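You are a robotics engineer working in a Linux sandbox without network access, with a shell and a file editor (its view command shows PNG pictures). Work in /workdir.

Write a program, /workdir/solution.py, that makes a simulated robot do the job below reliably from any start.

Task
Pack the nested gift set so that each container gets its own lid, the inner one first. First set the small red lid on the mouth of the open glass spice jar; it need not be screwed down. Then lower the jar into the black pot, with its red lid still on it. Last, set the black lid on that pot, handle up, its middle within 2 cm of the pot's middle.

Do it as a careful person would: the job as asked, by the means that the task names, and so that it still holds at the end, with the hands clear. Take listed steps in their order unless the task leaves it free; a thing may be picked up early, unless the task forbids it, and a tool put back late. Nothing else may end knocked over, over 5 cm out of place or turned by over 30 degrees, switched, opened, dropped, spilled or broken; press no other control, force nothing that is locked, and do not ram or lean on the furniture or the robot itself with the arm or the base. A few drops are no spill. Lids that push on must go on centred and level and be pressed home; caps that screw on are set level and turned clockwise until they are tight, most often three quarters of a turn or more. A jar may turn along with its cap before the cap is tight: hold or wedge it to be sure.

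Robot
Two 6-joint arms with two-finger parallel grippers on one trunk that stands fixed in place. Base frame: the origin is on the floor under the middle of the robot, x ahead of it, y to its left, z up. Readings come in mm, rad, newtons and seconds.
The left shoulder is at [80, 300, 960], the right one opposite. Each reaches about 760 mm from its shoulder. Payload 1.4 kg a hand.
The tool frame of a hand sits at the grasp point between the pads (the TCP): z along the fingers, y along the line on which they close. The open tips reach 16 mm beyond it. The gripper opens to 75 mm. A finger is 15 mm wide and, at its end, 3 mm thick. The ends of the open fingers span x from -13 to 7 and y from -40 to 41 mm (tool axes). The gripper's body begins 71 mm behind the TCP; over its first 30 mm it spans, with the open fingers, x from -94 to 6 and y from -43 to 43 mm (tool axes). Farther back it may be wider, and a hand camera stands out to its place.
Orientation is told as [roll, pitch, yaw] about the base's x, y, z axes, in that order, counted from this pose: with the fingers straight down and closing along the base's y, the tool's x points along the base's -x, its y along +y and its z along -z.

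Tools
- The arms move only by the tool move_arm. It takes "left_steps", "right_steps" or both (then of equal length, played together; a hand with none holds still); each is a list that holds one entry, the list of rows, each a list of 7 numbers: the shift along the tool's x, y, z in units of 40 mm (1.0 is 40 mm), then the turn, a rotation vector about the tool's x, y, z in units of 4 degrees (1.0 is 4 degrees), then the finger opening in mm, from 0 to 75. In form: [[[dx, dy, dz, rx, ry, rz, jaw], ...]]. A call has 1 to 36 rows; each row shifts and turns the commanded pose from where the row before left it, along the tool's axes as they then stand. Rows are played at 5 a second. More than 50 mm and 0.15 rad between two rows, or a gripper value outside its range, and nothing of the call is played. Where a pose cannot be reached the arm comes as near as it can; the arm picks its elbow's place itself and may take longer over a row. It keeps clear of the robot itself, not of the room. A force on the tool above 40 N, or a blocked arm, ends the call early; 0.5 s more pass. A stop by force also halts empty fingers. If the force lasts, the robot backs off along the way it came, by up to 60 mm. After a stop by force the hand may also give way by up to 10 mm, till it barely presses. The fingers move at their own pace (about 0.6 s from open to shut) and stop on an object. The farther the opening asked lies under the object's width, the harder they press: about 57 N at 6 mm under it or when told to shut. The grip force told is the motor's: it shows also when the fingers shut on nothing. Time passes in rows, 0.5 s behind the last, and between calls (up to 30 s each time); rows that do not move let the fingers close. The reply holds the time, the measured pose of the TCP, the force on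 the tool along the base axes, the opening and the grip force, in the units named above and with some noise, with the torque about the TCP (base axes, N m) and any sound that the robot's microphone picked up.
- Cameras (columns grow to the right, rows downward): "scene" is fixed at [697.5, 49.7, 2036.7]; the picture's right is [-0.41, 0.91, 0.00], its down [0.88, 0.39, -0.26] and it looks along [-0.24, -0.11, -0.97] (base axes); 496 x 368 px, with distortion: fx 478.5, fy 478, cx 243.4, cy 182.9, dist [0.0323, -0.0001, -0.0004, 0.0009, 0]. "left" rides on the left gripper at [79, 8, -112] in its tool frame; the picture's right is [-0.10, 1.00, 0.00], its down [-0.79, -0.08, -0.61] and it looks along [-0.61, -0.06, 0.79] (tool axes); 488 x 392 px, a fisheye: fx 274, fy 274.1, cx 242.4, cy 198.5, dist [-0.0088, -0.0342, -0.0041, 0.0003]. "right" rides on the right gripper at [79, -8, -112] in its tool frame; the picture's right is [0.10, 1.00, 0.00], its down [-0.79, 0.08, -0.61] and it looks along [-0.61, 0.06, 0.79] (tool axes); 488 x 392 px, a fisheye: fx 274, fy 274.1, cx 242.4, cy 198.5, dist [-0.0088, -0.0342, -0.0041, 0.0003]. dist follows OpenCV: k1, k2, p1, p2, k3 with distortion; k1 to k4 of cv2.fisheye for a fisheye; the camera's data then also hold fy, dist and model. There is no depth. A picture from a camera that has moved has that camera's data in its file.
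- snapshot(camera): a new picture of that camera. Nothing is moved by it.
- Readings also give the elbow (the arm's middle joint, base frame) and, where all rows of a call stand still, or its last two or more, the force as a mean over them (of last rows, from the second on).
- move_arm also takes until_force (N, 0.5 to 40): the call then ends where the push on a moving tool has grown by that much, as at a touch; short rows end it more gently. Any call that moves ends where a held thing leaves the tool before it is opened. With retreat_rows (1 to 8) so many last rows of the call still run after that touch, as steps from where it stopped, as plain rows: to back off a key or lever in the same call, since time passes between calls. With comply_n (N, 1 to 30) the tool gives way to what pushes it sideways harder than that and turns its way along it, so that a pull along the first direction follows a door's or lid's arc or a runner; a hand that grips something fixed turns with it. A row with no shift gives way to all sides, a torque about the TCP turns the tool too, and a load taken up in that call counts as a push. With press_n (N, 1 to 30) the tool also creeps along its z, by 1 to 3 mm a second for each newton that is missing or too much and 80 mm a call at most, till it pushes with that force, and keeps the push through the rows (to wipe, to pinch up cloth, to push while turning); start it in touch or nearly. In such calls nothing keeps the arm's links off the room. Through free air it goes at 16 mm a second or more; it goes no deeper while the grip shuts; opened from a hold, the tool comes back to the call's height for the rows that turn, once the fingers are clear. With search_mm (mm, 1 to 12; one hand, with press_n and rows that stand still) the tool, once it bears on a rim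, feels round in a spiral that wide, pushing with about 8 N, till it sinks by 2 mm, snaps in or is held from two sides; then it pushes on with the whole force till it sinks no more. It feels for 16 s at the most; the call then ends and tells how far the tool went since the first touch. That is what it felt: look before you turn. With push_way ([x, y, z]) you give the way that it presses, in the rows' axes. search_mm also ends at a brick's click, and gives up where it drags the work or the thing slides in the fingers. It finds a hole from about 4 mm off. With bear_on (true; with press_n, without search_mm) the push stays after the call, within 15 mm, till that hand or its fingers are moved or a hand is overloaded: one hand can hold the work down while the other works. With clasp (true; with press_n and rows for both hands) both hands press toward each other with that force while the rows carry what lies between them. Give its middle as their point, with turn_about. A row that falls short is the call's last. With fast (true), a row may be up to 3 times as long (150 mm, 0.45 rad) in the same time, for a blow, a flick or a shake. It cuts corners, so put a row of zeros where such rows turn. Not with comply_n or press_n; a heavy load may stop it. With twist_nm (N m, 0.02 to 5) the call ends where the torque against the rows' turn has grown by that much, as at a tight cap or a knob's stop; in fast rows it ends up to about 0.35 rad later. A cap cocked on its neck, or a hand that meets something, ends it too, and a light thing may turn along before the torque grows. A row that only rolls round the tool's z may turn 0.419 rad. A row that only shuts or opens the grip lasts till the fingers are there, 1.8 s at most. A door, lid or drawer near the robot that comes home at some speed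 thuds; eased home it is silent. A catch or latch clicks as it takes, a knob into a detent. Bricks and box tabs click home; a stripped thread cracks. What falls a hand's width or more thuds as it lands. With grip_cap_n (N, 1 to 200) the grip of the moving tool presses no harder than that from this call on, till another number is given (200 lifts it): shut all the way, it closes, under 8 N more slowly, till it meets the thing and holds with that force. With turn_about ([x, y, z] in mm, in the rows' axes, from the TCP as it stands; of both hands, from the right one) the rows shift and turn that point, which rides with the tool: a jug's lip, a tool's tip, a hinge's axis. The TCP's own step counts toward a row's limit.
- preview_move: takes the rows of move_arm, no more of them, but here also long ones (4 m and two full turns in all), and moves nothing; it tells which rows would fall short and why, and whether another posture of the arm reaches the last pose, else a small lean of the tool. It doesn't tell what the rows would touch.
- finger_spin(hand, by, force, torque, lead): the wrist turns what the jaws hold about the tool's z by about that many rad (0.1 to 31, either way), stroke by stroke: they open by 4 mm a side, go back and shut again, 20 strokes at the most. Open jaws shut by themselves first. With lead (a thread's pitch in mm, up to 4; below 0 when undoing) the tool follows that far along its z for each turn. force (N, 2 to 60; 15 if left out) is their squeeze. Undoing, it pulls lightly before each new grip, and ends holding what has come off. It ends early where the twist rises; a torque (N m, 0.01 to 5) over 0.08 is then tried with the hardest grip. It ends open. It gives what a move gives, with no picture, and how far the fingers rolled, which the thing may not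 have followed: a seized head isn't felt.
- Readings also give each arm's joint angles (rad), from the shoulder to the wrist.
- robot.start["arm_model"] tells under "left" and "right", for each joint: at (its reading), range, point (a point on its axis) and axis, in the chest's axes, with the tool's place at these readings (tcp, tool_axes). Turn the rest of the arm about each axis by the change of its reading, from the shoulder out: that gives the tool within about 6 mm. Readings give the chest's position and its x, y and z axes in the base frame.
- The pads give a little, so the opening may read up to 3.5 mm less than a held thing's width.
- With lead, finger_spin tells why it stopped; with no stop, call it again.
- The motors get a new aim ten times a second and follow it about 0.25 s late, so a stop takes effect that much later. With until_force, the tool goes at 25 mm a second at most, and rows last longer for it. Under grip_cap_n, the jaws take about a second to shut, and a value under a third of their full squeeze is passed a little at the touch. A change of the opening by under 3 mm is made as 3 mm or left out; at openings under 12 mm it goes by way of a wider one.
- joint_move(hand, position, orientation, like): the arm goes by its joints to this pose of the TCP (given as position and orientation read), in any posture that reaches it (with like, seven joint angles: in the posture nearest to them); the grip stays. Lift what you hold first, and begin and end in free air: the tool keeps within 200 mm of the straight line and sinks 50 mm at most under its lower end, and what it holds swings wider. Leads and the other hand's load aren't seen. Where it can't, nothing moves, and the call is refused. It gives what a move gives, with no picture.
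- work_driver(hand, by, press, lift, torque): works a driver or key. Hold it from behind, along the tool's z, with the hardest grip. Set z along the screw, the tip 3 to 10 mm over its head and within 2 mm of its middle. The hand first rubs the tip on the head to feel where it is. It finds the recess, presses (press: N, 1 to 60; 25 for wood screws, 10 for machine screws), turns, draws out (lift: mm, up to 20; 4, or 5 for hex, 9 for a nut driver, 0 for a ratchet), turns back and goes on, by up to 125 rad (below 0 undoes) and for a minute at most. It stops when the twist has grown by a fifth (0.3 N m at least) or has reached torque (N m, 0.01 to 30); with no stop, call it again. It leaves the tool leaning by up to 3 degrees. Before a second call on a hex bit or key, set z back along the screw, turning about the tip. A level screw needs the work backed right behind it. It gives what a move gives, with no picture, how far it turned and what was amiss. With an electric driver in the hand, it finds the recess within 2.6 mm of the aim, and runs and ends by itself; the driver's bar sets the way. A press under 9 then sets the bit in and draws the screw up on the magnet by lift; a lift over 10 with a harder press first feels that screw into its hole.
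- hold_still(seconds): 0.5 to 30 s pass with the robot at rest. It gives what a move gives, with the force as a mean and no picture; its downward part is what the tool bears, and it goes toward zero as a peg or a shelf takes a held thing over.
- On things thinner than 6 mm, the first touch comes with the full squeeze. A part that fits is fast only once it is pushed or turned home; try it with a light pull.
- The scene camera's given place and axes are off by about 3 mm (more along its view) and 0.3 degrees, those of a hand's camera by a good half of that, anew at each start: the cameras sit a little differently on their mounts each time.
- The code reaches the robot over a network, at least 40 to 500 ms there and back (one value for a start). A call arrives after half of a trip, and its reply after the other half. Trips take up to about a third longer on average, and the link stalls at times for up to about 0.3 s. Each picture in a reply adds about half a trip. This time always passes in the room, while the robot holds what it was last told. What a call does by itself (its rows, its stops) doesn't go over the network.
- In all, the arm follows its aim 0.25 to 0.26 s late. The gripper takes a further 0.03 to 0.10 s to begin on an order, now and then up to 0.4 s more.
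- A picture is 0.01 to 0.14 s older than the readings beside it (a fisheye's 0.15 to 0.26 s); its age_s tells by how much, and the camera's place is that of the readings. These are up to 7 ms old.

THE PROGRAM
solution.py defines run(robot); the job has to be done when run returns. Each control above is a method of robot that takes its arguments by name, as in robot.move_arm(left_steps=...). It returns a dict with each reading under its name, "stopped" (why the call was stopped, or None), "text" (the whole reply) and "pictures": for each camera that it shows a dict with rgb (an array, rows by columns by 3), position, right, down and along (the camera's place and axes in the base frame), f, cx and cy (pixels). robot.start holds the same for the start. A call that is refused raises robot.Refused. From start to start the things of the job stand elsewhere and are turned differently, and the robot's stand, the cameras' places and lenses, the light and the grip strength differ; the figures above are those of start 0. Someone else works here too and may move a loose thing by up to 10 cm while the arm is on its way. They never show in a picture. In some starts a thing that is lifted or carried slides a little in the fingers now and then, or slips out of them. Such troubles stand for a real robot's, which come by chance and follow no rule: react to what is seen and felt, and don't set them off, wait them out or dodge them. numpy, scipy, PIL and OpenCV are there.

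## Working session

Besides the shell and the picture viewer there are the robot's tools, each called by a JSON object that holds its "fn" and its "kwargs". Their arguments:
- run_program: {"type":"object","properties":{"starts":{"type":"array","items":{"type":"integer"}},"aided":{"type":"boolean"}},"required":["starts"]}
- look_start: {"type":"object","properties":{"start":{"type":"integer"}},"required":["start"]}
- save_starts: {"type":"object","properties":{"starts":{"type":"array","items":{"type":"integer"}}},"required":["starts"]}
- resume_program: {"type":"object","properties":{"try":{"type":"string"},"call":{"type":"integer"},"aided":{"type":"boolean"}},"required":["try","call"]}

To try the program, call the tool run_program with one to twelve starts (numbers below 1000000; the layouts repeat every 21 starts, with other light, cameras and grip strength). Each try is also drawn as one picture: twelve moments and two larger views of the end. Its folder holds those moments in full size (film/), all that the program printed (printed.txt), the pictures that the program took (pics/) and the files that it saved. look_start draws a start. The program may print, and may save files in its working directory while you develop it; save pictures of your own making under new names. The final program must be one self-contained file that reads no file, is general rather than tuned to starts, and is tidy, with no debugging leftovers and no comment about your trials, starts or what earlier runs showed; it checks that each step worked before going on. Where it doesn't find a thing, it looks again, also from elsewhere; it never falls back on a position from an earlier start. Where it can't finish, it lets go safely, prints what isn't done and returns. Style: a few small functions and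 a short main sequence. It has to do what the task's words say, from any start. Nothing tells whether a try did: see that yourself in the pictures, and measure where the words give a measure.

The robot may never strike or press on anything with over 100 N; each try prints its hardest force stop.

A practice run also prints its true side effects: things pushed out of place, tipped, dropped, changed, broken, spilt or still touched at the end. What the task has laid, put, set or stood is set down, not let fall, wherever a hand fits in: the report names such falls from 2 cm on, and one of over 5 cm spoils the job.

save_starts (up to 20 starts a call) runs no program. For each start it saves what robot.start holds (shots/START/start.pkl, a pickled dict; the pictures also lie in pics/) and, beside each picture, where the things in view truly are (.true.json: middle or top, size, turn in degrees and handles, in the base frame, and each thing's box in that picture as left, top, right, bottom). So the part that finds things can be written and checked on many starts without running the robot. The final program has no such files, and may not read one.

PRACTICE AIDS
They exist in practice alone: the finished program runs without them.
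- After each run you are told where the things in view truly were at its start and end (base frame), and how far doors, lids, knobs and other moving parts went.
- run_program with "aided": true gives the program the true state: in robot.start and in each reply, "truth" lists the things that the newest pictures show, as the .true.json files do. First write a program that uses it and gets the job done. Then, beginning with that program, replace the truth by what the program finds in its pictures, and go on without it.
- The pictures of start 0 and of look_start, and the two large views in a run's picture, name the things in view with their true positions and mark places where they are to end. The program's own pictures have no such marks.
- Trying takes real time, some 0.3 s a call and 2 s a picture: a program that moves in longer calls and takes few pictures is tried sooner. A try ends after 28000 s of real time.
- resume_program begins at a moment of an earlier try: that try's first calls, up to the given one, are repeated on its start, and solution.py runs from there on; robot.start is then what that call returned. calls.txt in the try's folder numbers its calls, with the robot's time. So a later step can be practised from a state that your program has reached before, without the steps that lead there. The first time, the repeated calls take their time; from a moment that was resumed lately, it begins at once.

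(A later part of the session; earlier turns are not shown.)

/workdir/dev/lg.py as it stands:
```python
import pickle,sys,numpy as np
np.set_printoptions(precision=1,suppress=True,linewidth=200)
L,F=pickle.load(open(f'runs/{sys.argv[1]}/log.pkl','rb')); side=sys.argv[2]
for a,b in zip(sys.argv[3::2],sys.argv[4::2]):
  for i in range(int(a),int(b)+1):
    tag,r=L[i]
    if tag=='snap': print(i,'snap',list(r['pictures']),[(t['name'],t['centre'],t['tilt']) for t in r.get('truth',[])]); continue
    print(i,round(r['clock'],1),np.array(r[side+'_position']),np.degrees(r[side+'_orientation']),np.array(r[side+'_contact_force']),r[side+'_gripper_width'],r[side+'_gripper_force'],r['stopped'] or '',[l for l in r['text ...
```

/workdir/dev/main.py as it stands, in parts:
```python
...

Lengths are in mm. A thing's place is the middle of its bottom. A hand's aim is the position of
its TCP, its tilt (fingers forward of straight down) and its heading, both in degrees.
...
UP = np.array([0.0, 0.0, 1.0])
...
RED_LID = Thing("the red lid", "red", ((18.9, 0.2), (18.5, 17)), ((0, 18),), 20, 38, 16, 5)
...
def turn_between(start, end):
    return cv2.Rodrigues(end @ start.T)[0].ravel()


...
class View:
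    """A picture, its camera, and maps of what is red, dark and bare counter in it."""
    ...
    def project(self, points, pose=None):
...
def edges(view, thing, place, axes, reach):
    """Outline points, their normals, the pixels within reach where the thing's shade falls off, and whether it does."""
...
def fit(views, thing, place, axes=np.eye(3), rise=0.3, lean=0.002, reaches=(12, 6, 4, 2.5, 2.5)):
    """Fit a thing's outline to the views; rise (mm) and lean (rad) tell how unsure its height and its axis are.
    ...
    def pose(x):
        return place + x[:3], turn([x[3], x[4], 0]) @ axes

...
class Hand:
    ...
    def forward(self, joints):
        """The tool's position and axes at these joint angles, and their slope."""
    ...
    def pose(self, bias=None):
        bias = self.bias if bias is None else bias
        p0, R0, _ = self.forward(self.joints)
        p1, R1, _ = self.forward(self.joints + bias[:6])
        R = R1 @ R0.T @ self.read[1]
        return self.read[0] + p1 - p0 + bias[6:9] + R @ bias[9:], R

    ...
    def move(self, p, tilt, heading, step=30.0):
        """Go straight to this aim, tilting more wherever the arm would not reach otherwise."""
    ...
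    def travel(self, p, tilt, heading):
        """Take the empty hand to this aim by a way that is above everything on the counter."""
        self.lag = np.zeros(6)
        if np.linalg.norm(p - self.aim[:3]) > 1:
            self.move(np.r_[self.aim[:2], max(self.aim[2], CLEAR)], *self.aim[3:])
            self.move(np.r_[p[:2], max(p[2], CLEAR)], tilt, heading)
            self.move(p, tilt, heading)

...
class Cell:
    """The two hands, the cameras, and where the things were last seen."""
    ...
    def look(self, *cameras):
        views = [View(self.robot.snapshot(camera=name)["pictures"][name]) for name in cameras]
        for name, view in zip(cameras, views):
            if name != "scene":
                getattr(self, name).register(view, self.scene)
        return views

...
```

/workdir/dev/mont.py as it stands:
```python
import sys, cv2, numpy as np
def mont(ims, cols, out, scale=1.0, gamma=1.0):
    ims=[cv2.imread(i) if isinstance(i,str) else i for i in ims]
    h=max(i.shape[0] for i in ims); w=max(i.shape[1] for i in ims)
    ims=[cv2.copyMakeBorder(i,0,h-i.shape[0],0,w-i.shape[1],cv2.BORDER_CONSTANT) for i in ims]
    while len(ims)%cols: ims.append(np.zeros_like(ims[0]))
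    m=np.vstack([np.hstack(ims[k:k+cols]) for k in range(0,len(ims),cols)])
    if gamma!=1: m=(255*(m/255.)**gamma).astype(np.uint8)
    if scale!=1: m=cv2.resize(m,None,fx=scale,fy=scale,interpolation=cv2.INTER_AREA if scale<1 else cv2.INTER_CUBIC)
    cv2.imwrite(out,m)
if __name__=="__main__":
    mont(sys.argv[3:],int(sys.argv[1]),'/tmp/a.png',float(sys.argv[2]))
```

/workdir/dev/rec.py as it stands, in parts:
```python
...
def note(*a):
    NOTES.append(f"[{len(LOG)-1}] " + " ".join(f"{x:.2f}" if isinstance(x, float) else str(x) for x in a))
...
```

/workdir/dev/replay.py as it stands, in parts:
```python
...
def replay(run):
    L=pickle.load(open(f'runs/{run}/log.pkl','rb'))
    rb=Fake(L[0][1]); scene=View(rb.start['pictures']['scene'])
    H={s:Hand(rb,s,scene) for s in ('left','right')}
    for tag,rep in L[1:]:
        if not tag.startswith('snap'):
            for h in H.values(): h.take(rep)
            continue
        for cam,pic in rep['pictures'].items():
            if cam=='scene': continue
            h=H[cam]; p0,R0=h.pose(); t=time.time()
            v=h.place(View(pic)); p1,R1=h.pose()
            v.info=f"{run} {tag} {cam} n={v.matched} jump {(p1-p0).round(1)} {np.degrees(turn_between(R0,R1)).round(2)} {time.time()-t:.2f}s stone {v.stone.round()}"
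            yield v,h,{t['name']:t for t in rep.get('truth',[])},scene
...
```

View /tmp/a.png

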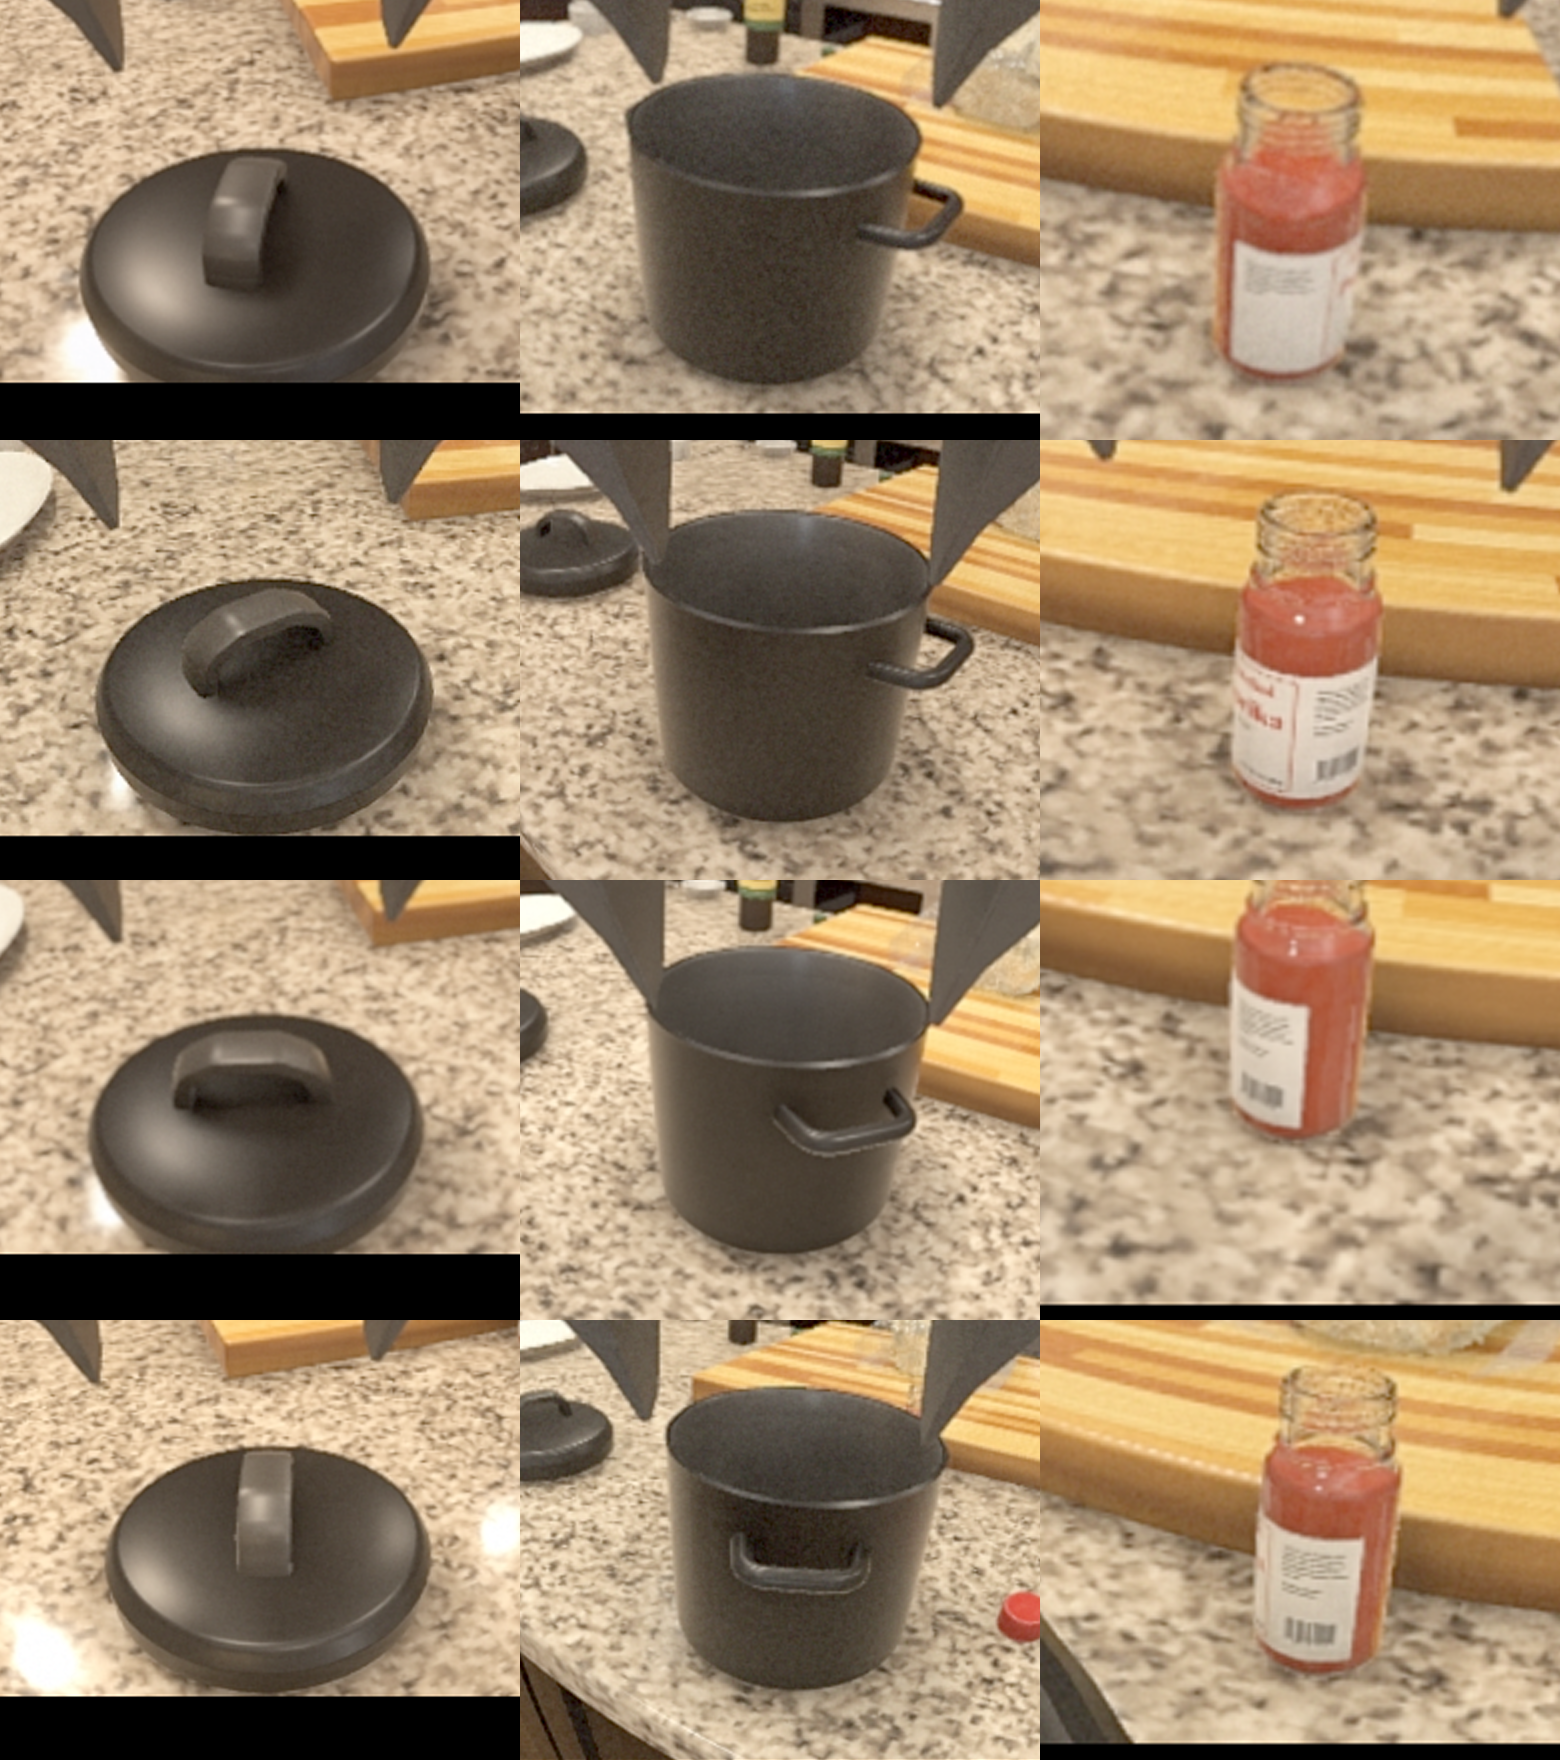

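```bash
cd /workdir; sed -i "s/t\['tilt'\]) for t in r.get('truth',\[\])/t['tilt']) for t in r.get('truth',[]) if 'tilt' in t/" dev/lg.py; ls runs/011_start4 runs/011_start4/pics | head -30 | tr '\n' ' '; cat > dev/pv.py <<'E'
import pickle,sys,numpy as np; sys.path.insert(0,'dev')
from mont import mont
ims=[]
for a in sys.argv[3:]:
    if 'start' in a: L,F=pickle.load(open(f'runs/{a}/log.pkl','rb')); continue
    for c,p in L[int(a)][1]['pictures'].items():
        im=p['rgb'][...,::-1]; ims.append(np.ascontiguousarray(im if c=='scene' else im[::-1,::-1]))
mont(ims,int(sys.argv[1]),'/tmp/a.png',float(sys.argv[2]),0.75)
E
python dev/lg.py 011_start4 right 18 35 70 82 265 286;  python dev/pv.py 3 1 011_start4 25 34 70 324 393 394
```

```text
runs/011_start4: calls.txt film film.png log.pkl notes.txt pics printed.txt solution.py  runs/011_start4/pics: 000_left.json 000_left.png 000_right.json 000_right.png 000_scene.json 000_scene.png 008_scene.json 008_scene.png 009_left.json 009_left.png 010_right.json 010_right.png 015_right.json 015_right.png 021_right.json 021_right.png 029_right.json 029_right.png 040_right.json 18 snap ['right'] [('lid', [510.0, -270.0, 923.0], 0), ('paprika jar', [635.0, -188.0, 964.0], 0), ('black pot', [472.0, 16.0, 983.0], 0), ('black pot lid', [597.0, 299.0, 949.0], 0), ('butcher block board', [965.0, -110.0, 933.0], 0), ('white enamel bowl', [715.0, -525.0, 953.0], 0)]
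19 25.3 [ 632.7 -187.3 1011. ] [  3.7 -43.6   6.5] [-6.8  0.2 -1.4] 75.1 0.0  
20 26.1 [ 633.6 -187.2 1011.7] [  3.8 -43.8   6.5] [-1.9 -0.2  0.7] 75.1 0.0  
21 26.9 [ 634.3 -187.1 1011.8] [  3.8 -44.1   6.4] [0.3 1.1 1.2] 75.1 0.1  
22 27.7 [ 634.7 -187.6 1003.4] [  4.2 -43.6   6.4] [3.5 1.2 2.4] 75.1 0.0  
23 28.5 [ 633.6 -187.8  994.1] [  4.1 -42.8   6.5] [7.1 1.2 2.9] 75.1 0.0  
24 29.4 [ 634.  -187.   989.2] [  4.  -42.8   6.6] [7.8 1.4 1. ] 75.1 0.0  
25 snap ['right'] [('lid', [510.0, -270.0, 923.0], 0), ('paprika jar', [635.0, -188.0, 964.0], 0), ('black pot', [472.0, 16.0, 983.0], 0), ('black pot lid', [597.0, 299.0, 949.0], 0), ('butcher block board', [965.0, -110.0, 933.0], 0), ('white enamel bowl', [715.0, -525.0, 953.0], 0)]
26 31.6 [ 633.9 -187.1  989.4] [  3.9 -42.9   6.6] [8.4 1.6 2. ] 42.0 49.6  
27 32.6 [ 634.1 -187.6 1014.1] [  3.8 -43.    6.6] [-9.9 -1.9 -4.4] 42.9 0.1  
28 38.0 [ 542.5 -388.8 1014.4] [  4.8 -44.  -15.7] [7.7 1.2 3.2] 32.2 50.5  
29 38.8 [ 540.9 -392.5 1014.2] [  4.8 -43.9 -16. ] [ 1.   0.4 -1. ] 32.2 50.1  
30 39.6 [ 539.4 -394.3 1014.4] [  4.6 -43.7 -15.9] [-1.7  0.4 -2.7] 32.2 49.4  
31 40.5 [ 536.9 -395.1 1014.3] [  4.2 -43.2 -15.8] [ 1.3  1.  -1.5] 32.2 50.5  
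32 41.4 [ 531.7 -395.5 1013.4] [  3.4 -41.8 -15.6] [-5.9  0.8 -5.2] 32.2 50.0  
33 42.2 [ 530.2 -395.7 1015.4] [  3.1 -41.2 -15.7] [-1.8  1.6 -2.3] 32.2 50.1  
34 snap ['right'] [('lid', [510.0, -270.0, 923.0], 0), ('paprika jar', [527.0, -393.0, 966.0], 0), ('black pot', [472.0, 16.0, 983.0], 0), ('black pot lid', [597.0, 299.0, 949.0], 0), ('white enamel bowl', [715.0, -525.0, 953.0], 0), ('lemon', [690.0, -710.0, 942.0], 0), ('garlic bulb', [680.0, -810.0, 940.0], 0)]
35 43.7 [ 531.7 -396.1 1016. ] [  3.  -41.6 -15.5] [-1.7  0.5 -1.6] 56.0 0.0  
70 snap ['right'] [('lid', [531.0, -394.0, 1045.0], 1), ('paprika jar', [527.0, -393.0, 964.0], 0), ('black pot', [472.0, 16.0, 983.0], 0), ('black pot lid', [597.0, 299.0, 949.0], 0), ('white enamel bowl', [715.0, -525.0, 953.0], 0), ('lemon', [690.0, -710.0, 942.0], 0)]
71 85.8 [ 529.7 -395.8 1059.5] [  2.4 -34.6 -15.3] [-2.2 -0.2  0.1] 38.0 49.0  
72 86.6 [ 529.7 -395.5 1056.5] [  2.4 -34.4 -15.1] [ 1.8 -0.1  2.1] 38.0 49.2  
73 87.4 [ 529.9 -395.6 1053.7] [  2.4 -34.1 -15.1] [3.2 0.1 2.4] 38.0 49.6  
74 88.2 [ 530.8 -395.5 1051.5] [  2.4 -34.1 -15. ] [ 1.8 -0.6  2.3] 38.0 49.8  
75 89.0 [ 530.7 -395.6 1047. ] [  2.4 -33.8 -15.1] [2.4 0.2 1. ] 38.0 49.6  
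76 89.8 [ 531.8 -395.6 1040.9] [  2.5 -33.7 -15.1] [ 4.7 -1.2  1.8] 38.0 49.2  
77 90.7 [ 532.2 -395.6 1037.5] [  2.5 -33.7 -15.1] [ 6.2 -0.9  3. ] 38.0 49.1  
78 91.5 [ 531.7 -395.3 1037.6] [  2.5 -34.4 -15.1] [ 6.5 -1.9  3.8] 38.0 49.4  
79 92.3 [ 531.8 -395.5 1037.5] [  2.5 -34.8 -15.1] [ 6.6 -1.2  5.6] 38.0 49.3  
80 93.1 [ 531.3 -395.7 1037.9] [  2.6 -35.2 -15.1] [ 5.5 -1.1  4.6] 38.0 49.2  
81 93.9 [ 531.3 -395.8 1037.8] [  2.6 -35.2 -15.2] [ 5.4 -1.1  4.5] 38.0 49.2  
82 94.7 [ 527.  -394.7 1038.2] [  2.5 -34.2 -15.2] [-9.1  3.4 -6.3] 38.0 49.4  
265 snap ['right'] [('lid', [526.0, -393.0, 1043.0], 1), ('paprika jar', [527.0, -393.0, 964.0], 0), ('black pot', [472.0, 16.0, 983.0], 0), ('black pot lid', [597.0, 299.0, 949.0], 0), ('white enamel bowl', [715.0, -525.0, 953.0], 0), ('lemon', [690.0, -710.0, 942.0], 0)]
266 264.4 [ 524.7 -394.  1058. ] [  2.7 -35.  -15.2] [-3.9  0.7 -3.3] 38.0 49.7  
267 265.2 [ 524.8 -394.3 1057.7] [  2.7 -35.  -15.2] [-6.5  1.  -3.4] 38.0 49.9  
268 266.0 [ 526.6 -393.5 1058.4] [  2.7 -35.4 -15.1] [ 1.  -0.2  2.3] 38.0 50.3  
269 266.8 [ 526.5 -393.7 1054.4] [  2.7 -35.1 -15.1] [ 1.2 -0.2  2. ] 38.0 50.2  
270 267.6 [ 526.2 -394.2 1050.6] [  2.7 -34.9 -15.2] [ 2.1 -0.4  2.2] 38.0 49.2  
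271 268.4 [ 527.5 -393.9 1047.3] [  2.6 -34.9 -15. ] [ 8.3 -2.   6.2] 38.0 50.1  
272 269.2 [ 526.9 -393.9 1041.9] [  2.6 -34.4 -15.1] [ 7.6 -1.4  4.8] 38.0 49.8  
273 270.1 [ 526.2 -394.5 1039.4] [  2.6 -34.4 -15.2] [10.1 -0.9  5.3] 38.0 50.1  
274 270.9 [ 526.5 -393.5 1037.4] [  2.4 -34.8 -15. ] [ 9.3 -2.1  4.3] 38.0 49.7  
275 271.7 [ 525.6 -394.1 1035. ] [  2.4 -34.8 -15.1] [ 9.1 -2.5  4.4] 38.0 50.6  
276 272.6 [ 525.5 -395.1 1033.9] [  2.6 -35.  -15.3] [10.5 -1.5  4.4] 38.0 49.4  
277 273.4 [ 526.5 -393.3 1032.2] [  2.6 -35.2 -15.1] [ 8.6 -2.3  3.6] 38.0 50.2  
278 274.2 [ 525.5 -393.7 1028.7] [  2.6 -35.  -15.1] [ 5.4 -2.2  2.5] 38.0 50.1  
279 275.1 [ 525.8 -394.1 1027.2] [  2.6 -35.  -15.1] [ 3.2 -1.2  0.8] 38.0 50.2  
280 275.9 [ 526.  -393.9 1026.5] [  2.6 -35.1 -15.1] [ 6.1 -0.7  2.3] 38.0 50.1  
281 276.7 [ 525.9 -393.4 1026.4] [  2.6 -35.3 -15.1] [ 5.5 -1.6  3.9] 38.0 49.8  
282 277.5 [ 525.8 -393.4 1026.3] [  2.6 -35.3 -15.1] [ 6.3 -1.7  5.6] 38.0 50.2  
283 278.3 [ 525.4 -393.4 1026.1] [  2.6 -35.5 -15.1] [ 4.9 -0.1  4.9] 38.0 50.2  
284 279.2 [ 525.4 -393.  1025.8] [  2.6 -35.6 -15.1] [-2.6 -0.3  0.9] 38.0 50.1  
285 280.0 [ 523.6 -393.5 1025.9] [  2.6 -35.2 -15.1] [-7.6  0.4 -5.7] 38.0 50.2  
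286 281.0 [ 523.7 -393.3 1026.1] [  2.6 -35.2 -15.1] [-2.7  1.4 -1.5] 61.8 0.2  
```

View /tmp/a.png

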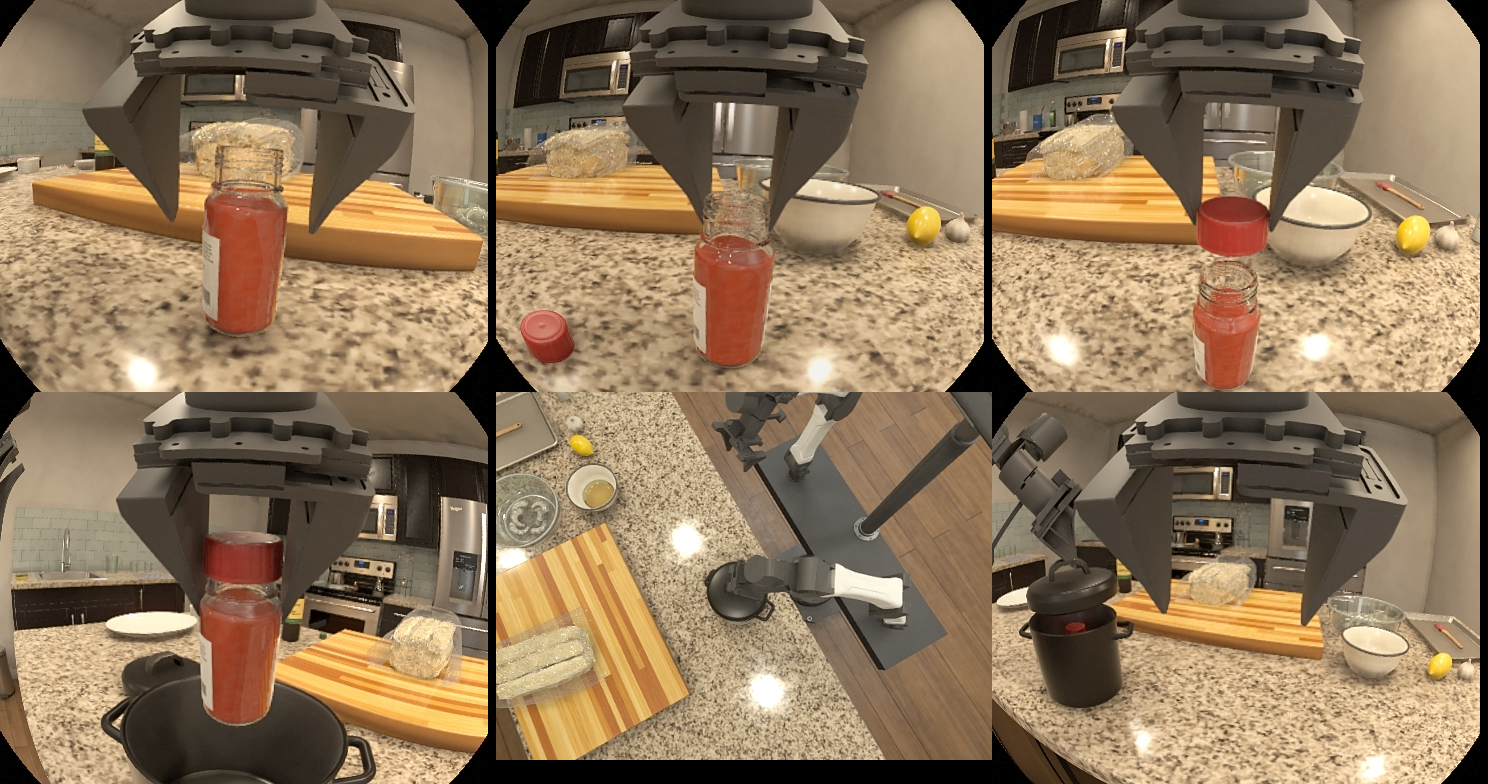

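```bash
cd /workdir
cat > dev/e8.py <<'E'


def run(robot):
    cell = Cell(robot); h = cell.right
    h.travel(np.array([300, -300, 1170.]), 38, 8); cell.look("right")
    rng = np.random.default_rng(0)
    P = np.array([530, -390, 1062.]); a = (34, -11)
    for rep in range(3):
        for gain, step in (([.6, .6, 0, .3], 2), ([.6] * 4, 2), ([.9] * 4, 2), ([.6] * 4, 1.2)):
            h.lag *= 0
            h.move(P + [[-70, 10, 0], [0, 0, -20], [-20, 20, 25]][rep], *a); h.move(P, *a, 12); out = []
            for k in range(14):
                at, axes = h.pose()
                miss = np.r_[(h.aim[:3] - at) * gain[:3], 200 * gain[3] * turn_between(axes, h.aimed_axes)]
                h.lag = h.lag + np.linalg.solve(h.forward(h.joints)[2], miss)
                h.move(P - UP * step * (k + 1), *a); out.append(h.pose()[0] - h.aim[:3])
            out = np.array(out); note(gain, step, "lag", h.lag * 1000, "\n   x", out[:, 0], "\n   y", out[:, 1], "\n   z", out[:, 2])
E
cat dev/main.py dev/e8.py dev/rec.py > solution.py
```

```text
(no output)
```

{"fn": "run_program", "kwargs": {"starts": [25], "aided": true}}

```text
start 25: the program ran to its end; ended at 177 s after 196 calls; force stops 0; side effects: none; picture: runs/012_start25/film.png
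truly, at the start (base frame, mm): lid middle [510.0, -270.0, 923.0], turned -90.0 degrees; paprika jar middle [635.0, -188.0, 964.0], turned 123.0 degrees; black pot middle [472.0, 16.0, 983.0], turned -150.0 degrees; black pot lid middle [597.0, 299.0, 949.0], turned 1.0 degrees
truly, at the end (base frame, mm): lid middle [510.0, -270.0, 923.0], turned -90.0 degrees; paprika jar middle [635.0, -188.0, 964.0], turned 123.0 degrees; black pot middle [472.0, 16.0, 983.0], turned -150.0 degrees; black pot lid middle [597.0, 299.0, 949.0], turned 1.0 degrees; white enamel bowl middle [715.0, -525.0, 953.0], turned -90.0 degrees; lemon middle [690.0, -710.0, 942.0], turned -60.0 degrees; peeled shrimp middle [898.0, -574.0, 927.0]; peeled shrimp middle [918.0, -544.0, 933.0]
```

```bash
cd /workdir; cat runs/012_start25/notes.txt
```

```text
[4]   look right  [ 5.2  6.1 -5.3] [-2.   0.1  2. ]
[20] [0.6, 0.6, 0, 0.3] 2 lag [ -0.4 -17.2  30.9 -28.   -1.7  -0.2] 
   x [-1.4 -0.4 -0.1  0.2  1.   0.1  1.   0.4  0.7  0.6 -0.8  0.3 -0.1  0.1] 
   y [ 0.1  0.1  0.2  0.2  0.2  0.2 -0.2  0.  -0.4 -0.2 -0.3  0.3 -0.1 -0.2] 
   z [ 4.7  4.8  4.9  3.4  5.5  1.1  0.7 -4.8 -5.6 -5.1 -4.7 -5.  -4.8 -4.8]
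[36] [0.6, 0.6, 0.6, 0.6] 2 lag [  1.5 -13.1   5.5  -8.8   0.2   3.4] 
   x [-1.1 -0.3  0.6 -0.4  0.5  0.7  0.9  0.1  0.3  0.6  0.2 -0.2 -0.4  0.2] 
   y [ 0.9 -0.  -0.   0.7 -0.5 -0.3 -0.1 -0.   0.3 -0.1 -0.5 -0.3  0.1 -0.2] 
   z [ 2.   3.4  2.3 -4.2 -6.4 -4.6 -1.9 -0.1 -0.9 -0.2 -0.   0.2  0.7 -0.1]
[52] [0.9, 0.9, 0.9, 0.9] 2 lag [-0.1 -7.4  5.3 -6.3 -2.9  4.8] 
   x [ 0.5 -0.1 -0.   1.3  0.  -0.1 -0.1 -0.1  0.2 -0.  -0.2 -0.5  0.7 -0.3] 
   y [ 0.7  0.4  0.6  0.1 -1.3  0.4 -0.1  0.1 -0.4 -0.1  0.2 -0.2  0.3 -0.1] 
   z [ 1.5 -0.5 -0.1 -7.6 -2.   0.   0.2  0.8 -0.9  0.7 -0.5  1.2  2.8 -2.8]
[68] [0.6, 0.6, 0.6, 0.6] 1.20 lag [  2.1 -13.8   3.4  -6.    1.1   2.8] 
   x [-0.6 -0.6  0.5  0.5  1.2  1.   0.1  0.1 -0.5 -0.3 -0.3 -0.3  0.7  0.1] 
   y [ 0.  -0.2  0.1  0.2 -0.4 -0.8 -0.3 -0.2  0.1  0.3  0.4  0.4 -0.2  0.1] 
   z [ 1.   2.5 -4.8 -1.4 -3.4 -2.2 -1.8 -0.6 -0.6  0.3 -1.2 -0.1  0.6  0.3]
[84] [0.6, 0.6, 0, 0.3] 2 lag [  1.7 -22.1  39.5 -33.    0.7   2.1] 
   x [ 0.3  0.1 -0.3  0.3  0.6  0.3  0.1  0.2 -0.2 -0.2  0.2  0.   0.5 -0.4] 
   y [ 0.1 -0.1  0.4 -0.1 -0.7 -0.5  0.3 -0.3  0.   0.2  0.1 -0.1 -0.4  0.3] 
   z [ 2.2  2.8  1.   0.3 -0.  -5.9 -5.9 -6.  -5.4 -5.9 -5.3 -5.3 -5.  -5.5]
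[100] [0.6, 0.6, 0.6, 0.6] 2 lag [  2.4 -11.5   5.5  -3.8   0.8   3.2] 
   x [-0.7  0.3  0.2  0.2  0.8  1.1  1.5 -0.2 -0.8 -0.3  0.1  0.1  0.1 -0.4] 
   y [-0.2  0.1 -0.1 -0.5  0.4 -0.8 -0.4  0.1  0.2  0.2 -0.2 -0.2 -0.8  0.1] 
   z [ 4.2 -2.8 -0.8 -1.2 -5.5 -4.1 -2.2 -0.   0.1  0.2 -0.2  1.6  1.6 -1.7]
[116] [0.9, 0.9, 0.9, 0.9] 2 lag [  1.6 -13.1  -0.8  -0.8   0.6   0.9] 
   x [-0.3  0.5  0.   1.  -0.5  0.2  0.5  0.1  0.3 -0.4  0.   0.1 -0.1 -0.2] 
   y [-0.2 -0.6  0.5 -0.1 -0.7  1.  -0.2  0.  -0.3 -0.1 -0.1 -0.2  0.3 -0.1] 
   z [ 0.6 -1.7 -4.2 -1.9 -1.9  0.9  0.6 -0.5  0.2 -0.   0.2  0.5 -1.4  0.7]
[132] [0.6, 0.6, 0.6, 0.6] 1.20 lag [ 0.7 -5.3 -0.5 -3.8  3.3 -0.2] 
   x [-0.2  0.1 -0.3  0.5  1.3  1.4  0.3  0.  -0.3 -0.3 -1.  -1.  -0.6  1.1] 
   y [-0.2 -0.  -0.4 -0.7 -0.5 -0.2  0.6  0.4  0.5  0.5  1.   0.4 -0.6 -0.4] 
   z [ 2.1  2.3 -2.1 -6.4 -4.3 -3.1 -0.   0.3 -0.8  0.3 -0.   1.2  2.9  3.5]
[148] [0.6, 0.6, 0, 0.3] 2 lag [  0.2 -23.8  42.  -33.7  -2.1   3.6] 
   x [-1.   0.7  1.1  0.6  1.1  1.1 -0.   0.5 -0.3  0.5 -0.6 -0.4  0.4 -0.5] 
   y [ 0.1 -0.5 -0.5 -0.5 -0.1 -0.4  0.1  0.6  0.  -0.2  0.1  0.1 -0.1 -0. ] 
   z [ 3.7  5.2  1.1 -1.1 -3.  -5.4 -6.  -5.3 -6.2 -5.7 -6.  -5.5 -4.9 -6.1]
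[164] [0.6, 0.6, 0.6, 0.6] 2 lag [  2.1 -16.5  10.6  -9.7   4.6   2.9] 
   x [-0.1  0.7  0.7  0.2  0.5  0.4  0.8 -0.4  0.3 -0.1 -0.2  0.1 -0.   0.4] 
   y [ 0.3  0.1 -0.2 -0.4 -0.1 -0.3 -0.8  0.2  0.2  0.6  0.  -0.5 -0.2  0. ] 
   z [ 2.4 -0.6  0.4 -1.2 -8.8 -6.5 -1.1  1.1  0.2 -0.3  1.1 -0.2 -0.1  0.3]
[180] [0.9, 0.9, 0.9, 0.9] 2 lag [  3.  -20.9  12.2 -12.2   1.9   2.2] 
   x [ 1.6  1.2  1.  -0.6  0.1  0.   0.3 -1.2 -1.1  1.7 -0.2 -0.2  0.2  0.3] 
   y [-0.7 -0.8 -0.   0.7  0.3 -0.8  0.   0.2 -0.   0.5 -0.4 -0.1 -0.5  1. ] 
   z [-0.8 -2.8 -1.6 -3.2 -0.9  1.  -1.  -0.   2.   4.8 -5.4 -3.2  0.6  1.4]
[196] [0.6, 0.6, 0.6, 0.6] 1.20 lag [  1.2 -18.1  14.5 -11.8   3.5   3.1] 
   x [-0.1  1.3  1.4  1.3  0.7  0.8 -0.3 -0.4  0.2  0.4  0.3  0.3 -0.7 -1.3] 
   y [-0.7 -1.1 -0.6 -0.3 -0.4  0.4  1.   0.5  0.3 -0.   0.7 -0.1 -0.6 -0.6] 
   z [ 2.1  0.3 -3.3 -2.6 -2.9 -1.7 -0.8 -0.   0.8  0.5 -0.   0.3 -0.9 -0.6]
[196] cpu 1.74
```

```bash
cd /workdir; cat > dev/refit.py <<'E'
import pickle,sys,time,glob
exec(open('dev/main.py').read())
np.set_printoptions(precision=1,suppress=True,linewidth=200)
def load(run):
    L,F=pickle.load(open(f'runs/{run}/log.pkl','rb')); cache={}; out=[]
    snaps=[i for i,(t,r) in enumerate(L) if t=='snap']
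    for call,name,vs,place,axes,k,r,T in F:
        views=[]
        for c,p,R in vs:
            best=None
            for i in [i for i in snaps if c-2<=i<=c]:
                pic=list(L[i][1]['pictures'].values())[0]; d=np.linalg.norm(np.array(pic['position'])-p)
                if best is None or d<=best[0]: best=d,i,pic
            _,i,pic=best
            if i not in cache: cache[i]=View(pic); cache[i].rgb=pic['rgb']
            v=cache[i]; v.p,v.R=p,R; views.append(v)
        t=None if T is None else np.array(T['centre'])
        out.append(dict(call=call,name=name,views=views,place=place,axes=axes,k=k,r=r,T=T,t=t))
    return out
def overlay(v,thing,place,axes,w=90):
    im=cv2.resize((255*(v.rgb[...,::-1]/255)**.75).astype(np.uint8),None,fx=3,fy=3,interpolation=cv2.INTER_CUBIC)
    pts,n,e,g=edges(v,thing,place,axes,2.5); px=v.project(place+pts@axes.T)
    for p,q,ok in zip(px,e,g):
        cv2.circle(im,tuple(np.round((p+.5)*48-8).astype(int)),16,(0,255,0),-1,shift=4)
        if ok: cv2.circle(im,tuple(np.round((q+.5)*48-8).astype(int)),16,(255,255,0),-1,shift=4)
    c=((px.min(0)+px.max(0))/2*3).astype(int); im=cv2.copyMakeBorder(im,3*w,3*w,3*w,3*w,0); im=im[c[1]:c[1]+6*w,c[0]:c[0]+6*w]
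    return np.ascontiguousarray(im[::-1,::-1] if v.fisheye else im)
E
cat > dev/t11.py <<'E'
exec(open('dev/refit.py').read()); sys.path.insert(0,'dev'); from mont import mont
F=load('011_start4'); ims=[]
for prof in (((19.5,0),(19.5,17),(18.5,18)),((19.5,0),(19.3,17.5)),((19.4,0),(19.2,16.8),(18,17.8))):
    th=RED_LID._replace(profile=prof); print(prof)
    for f in F:
        if f['name']==th.name and f['call'] in (9,46,50,64,68,70,99,130,200,206,265,293):
            p,R,q=fit(f['views'],th,f['place'],f['axes'],**f['k']); print('  ',f['call'],p+R[:,2]*9-f['t'],np.degrees(R[:2,2]),f['T']['tilt'],round(q,2))
            if f['call'] in(64,70) : ims.append(overlay(f['views'][0],th,p,R,55))
mont(ims,4,'/tmp/a.png')
E
python dev/t11.py
```

```text
((19.5, 0), (19.5, 17), (18.5, 18))
   9 [ 1.5 -5.2 -0.7] [ 3.9 -1.7] 0 0.93
   46 [ 0.8 -5.6 -0.2] [ 0.  -0.6] 0 0.99
   50 [ 2.9 -5.2 -1.6] [ 0.  -0.6] 0 1.0
   64 [ 2.9 -5.  -1.2] [ 0.  -0.6] 0 1.0
   68 [ 1.  -5.6  0.5] [2.6 0.2] 1 0.96
   70 [ 1.  -6.6 -0.1] [-0.   0.4] 1 0.93
   99 [ 0.7 -6.3 -0. ] [0.2 0.9] 1 0.97
   130 [ 1.4 -6.4  0. ] [0.6 0.9] 1 0.97
   200 [ 2.6 -5.1 -1.1] [-0.2 -1.5] 0 0.99
   206 [-0.2 -5.5 -0.2] [-0.1 -0.6] 1 0.91
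   265 [ 1.  -6.   0.3] [0.5 0.5] 1 0.97
   293 [ 0.3 -6.1  0.7] [ 1.5 -2.6] 0 0.97
((19.5, 0), (19.3, 17.5))
   9 [ 1.3 -5.2 -0.5] [ 4.  -1.2] 0 0.93
   46 [ 0.9 -5.6 -0.1] [ 0.  -0.6] 0 1.0
   50 [ 2.7 -5.1 -1.4] [ 0.  -0.6] 0 1.0
   64 [ 2.3 -5.1 -0.8] [ 0.  -0.6] 0 0.97
   68 [ 0.5 -5.5  0.9] [2.5 0.1] 1 0.91
   70 [ 0.5 -6.5  0.2] [-0.2  0.2] 1 0.89
   99 [ 0.3 -6.1  0.3] [0.2 0.8] 1 0.93
   130 [ 1.  -6.3  0.3] [0.4 0.8] 1 0.94
   200 [ 2.3 -5.1 -0.9] [-0.3 -1.5] 0 0.89
   206 [-0.6 -5.4  0.1] [-0.3 -0.5] 1 0.86
   265 [ 0.3 -5.9  0.8] [0.4 0.4] 1 0.94
   293 [ 0.2 -6.1  0.8] [ 1.3 -2.3] 0 0.97
((19.4, 0), (19.2, 16.8), (18, 17.8))
   9 [ 1.3 -5.4 -0.4] [ 2.5 -1.7] 0 0.93
   46 [ 0.9 -5.5 -0.1] [ 0.  -0.6] 0 1.0
   50 [ 1.4 -5.3 -0.4] [ 0.  -0.6] 0 1.0
   64 [ 1.5 -5.2 -0.2] [ 0.  -0.6] 0 1.0
   68 [-0.2 -5.4  1.3] [2.4 0.2] 1 0.96
   70 [-0.1 -6.4  0.6] [-0.3  0.5] 1 0.93
   99 [-0.6 -6.1  0.8] [0.  0.9] 1 0.97
   130 [ 0.2 -6.1  0.8] [0.4 0.8] 1 0.97
   200 [ 1.1 -5.3 -0.2] [-0.3 -1.5] 0 1.0
   206 [-1.2 -5.3  0.4] [-0.4 -0.4] 1 0.93
   265 [-0.4 -5.8  1.2] [0.3 0.5] 1 0.98
   293 [ 0.2 -6.2  0.9] [ 0.6 -2.2] 0 0.97
```

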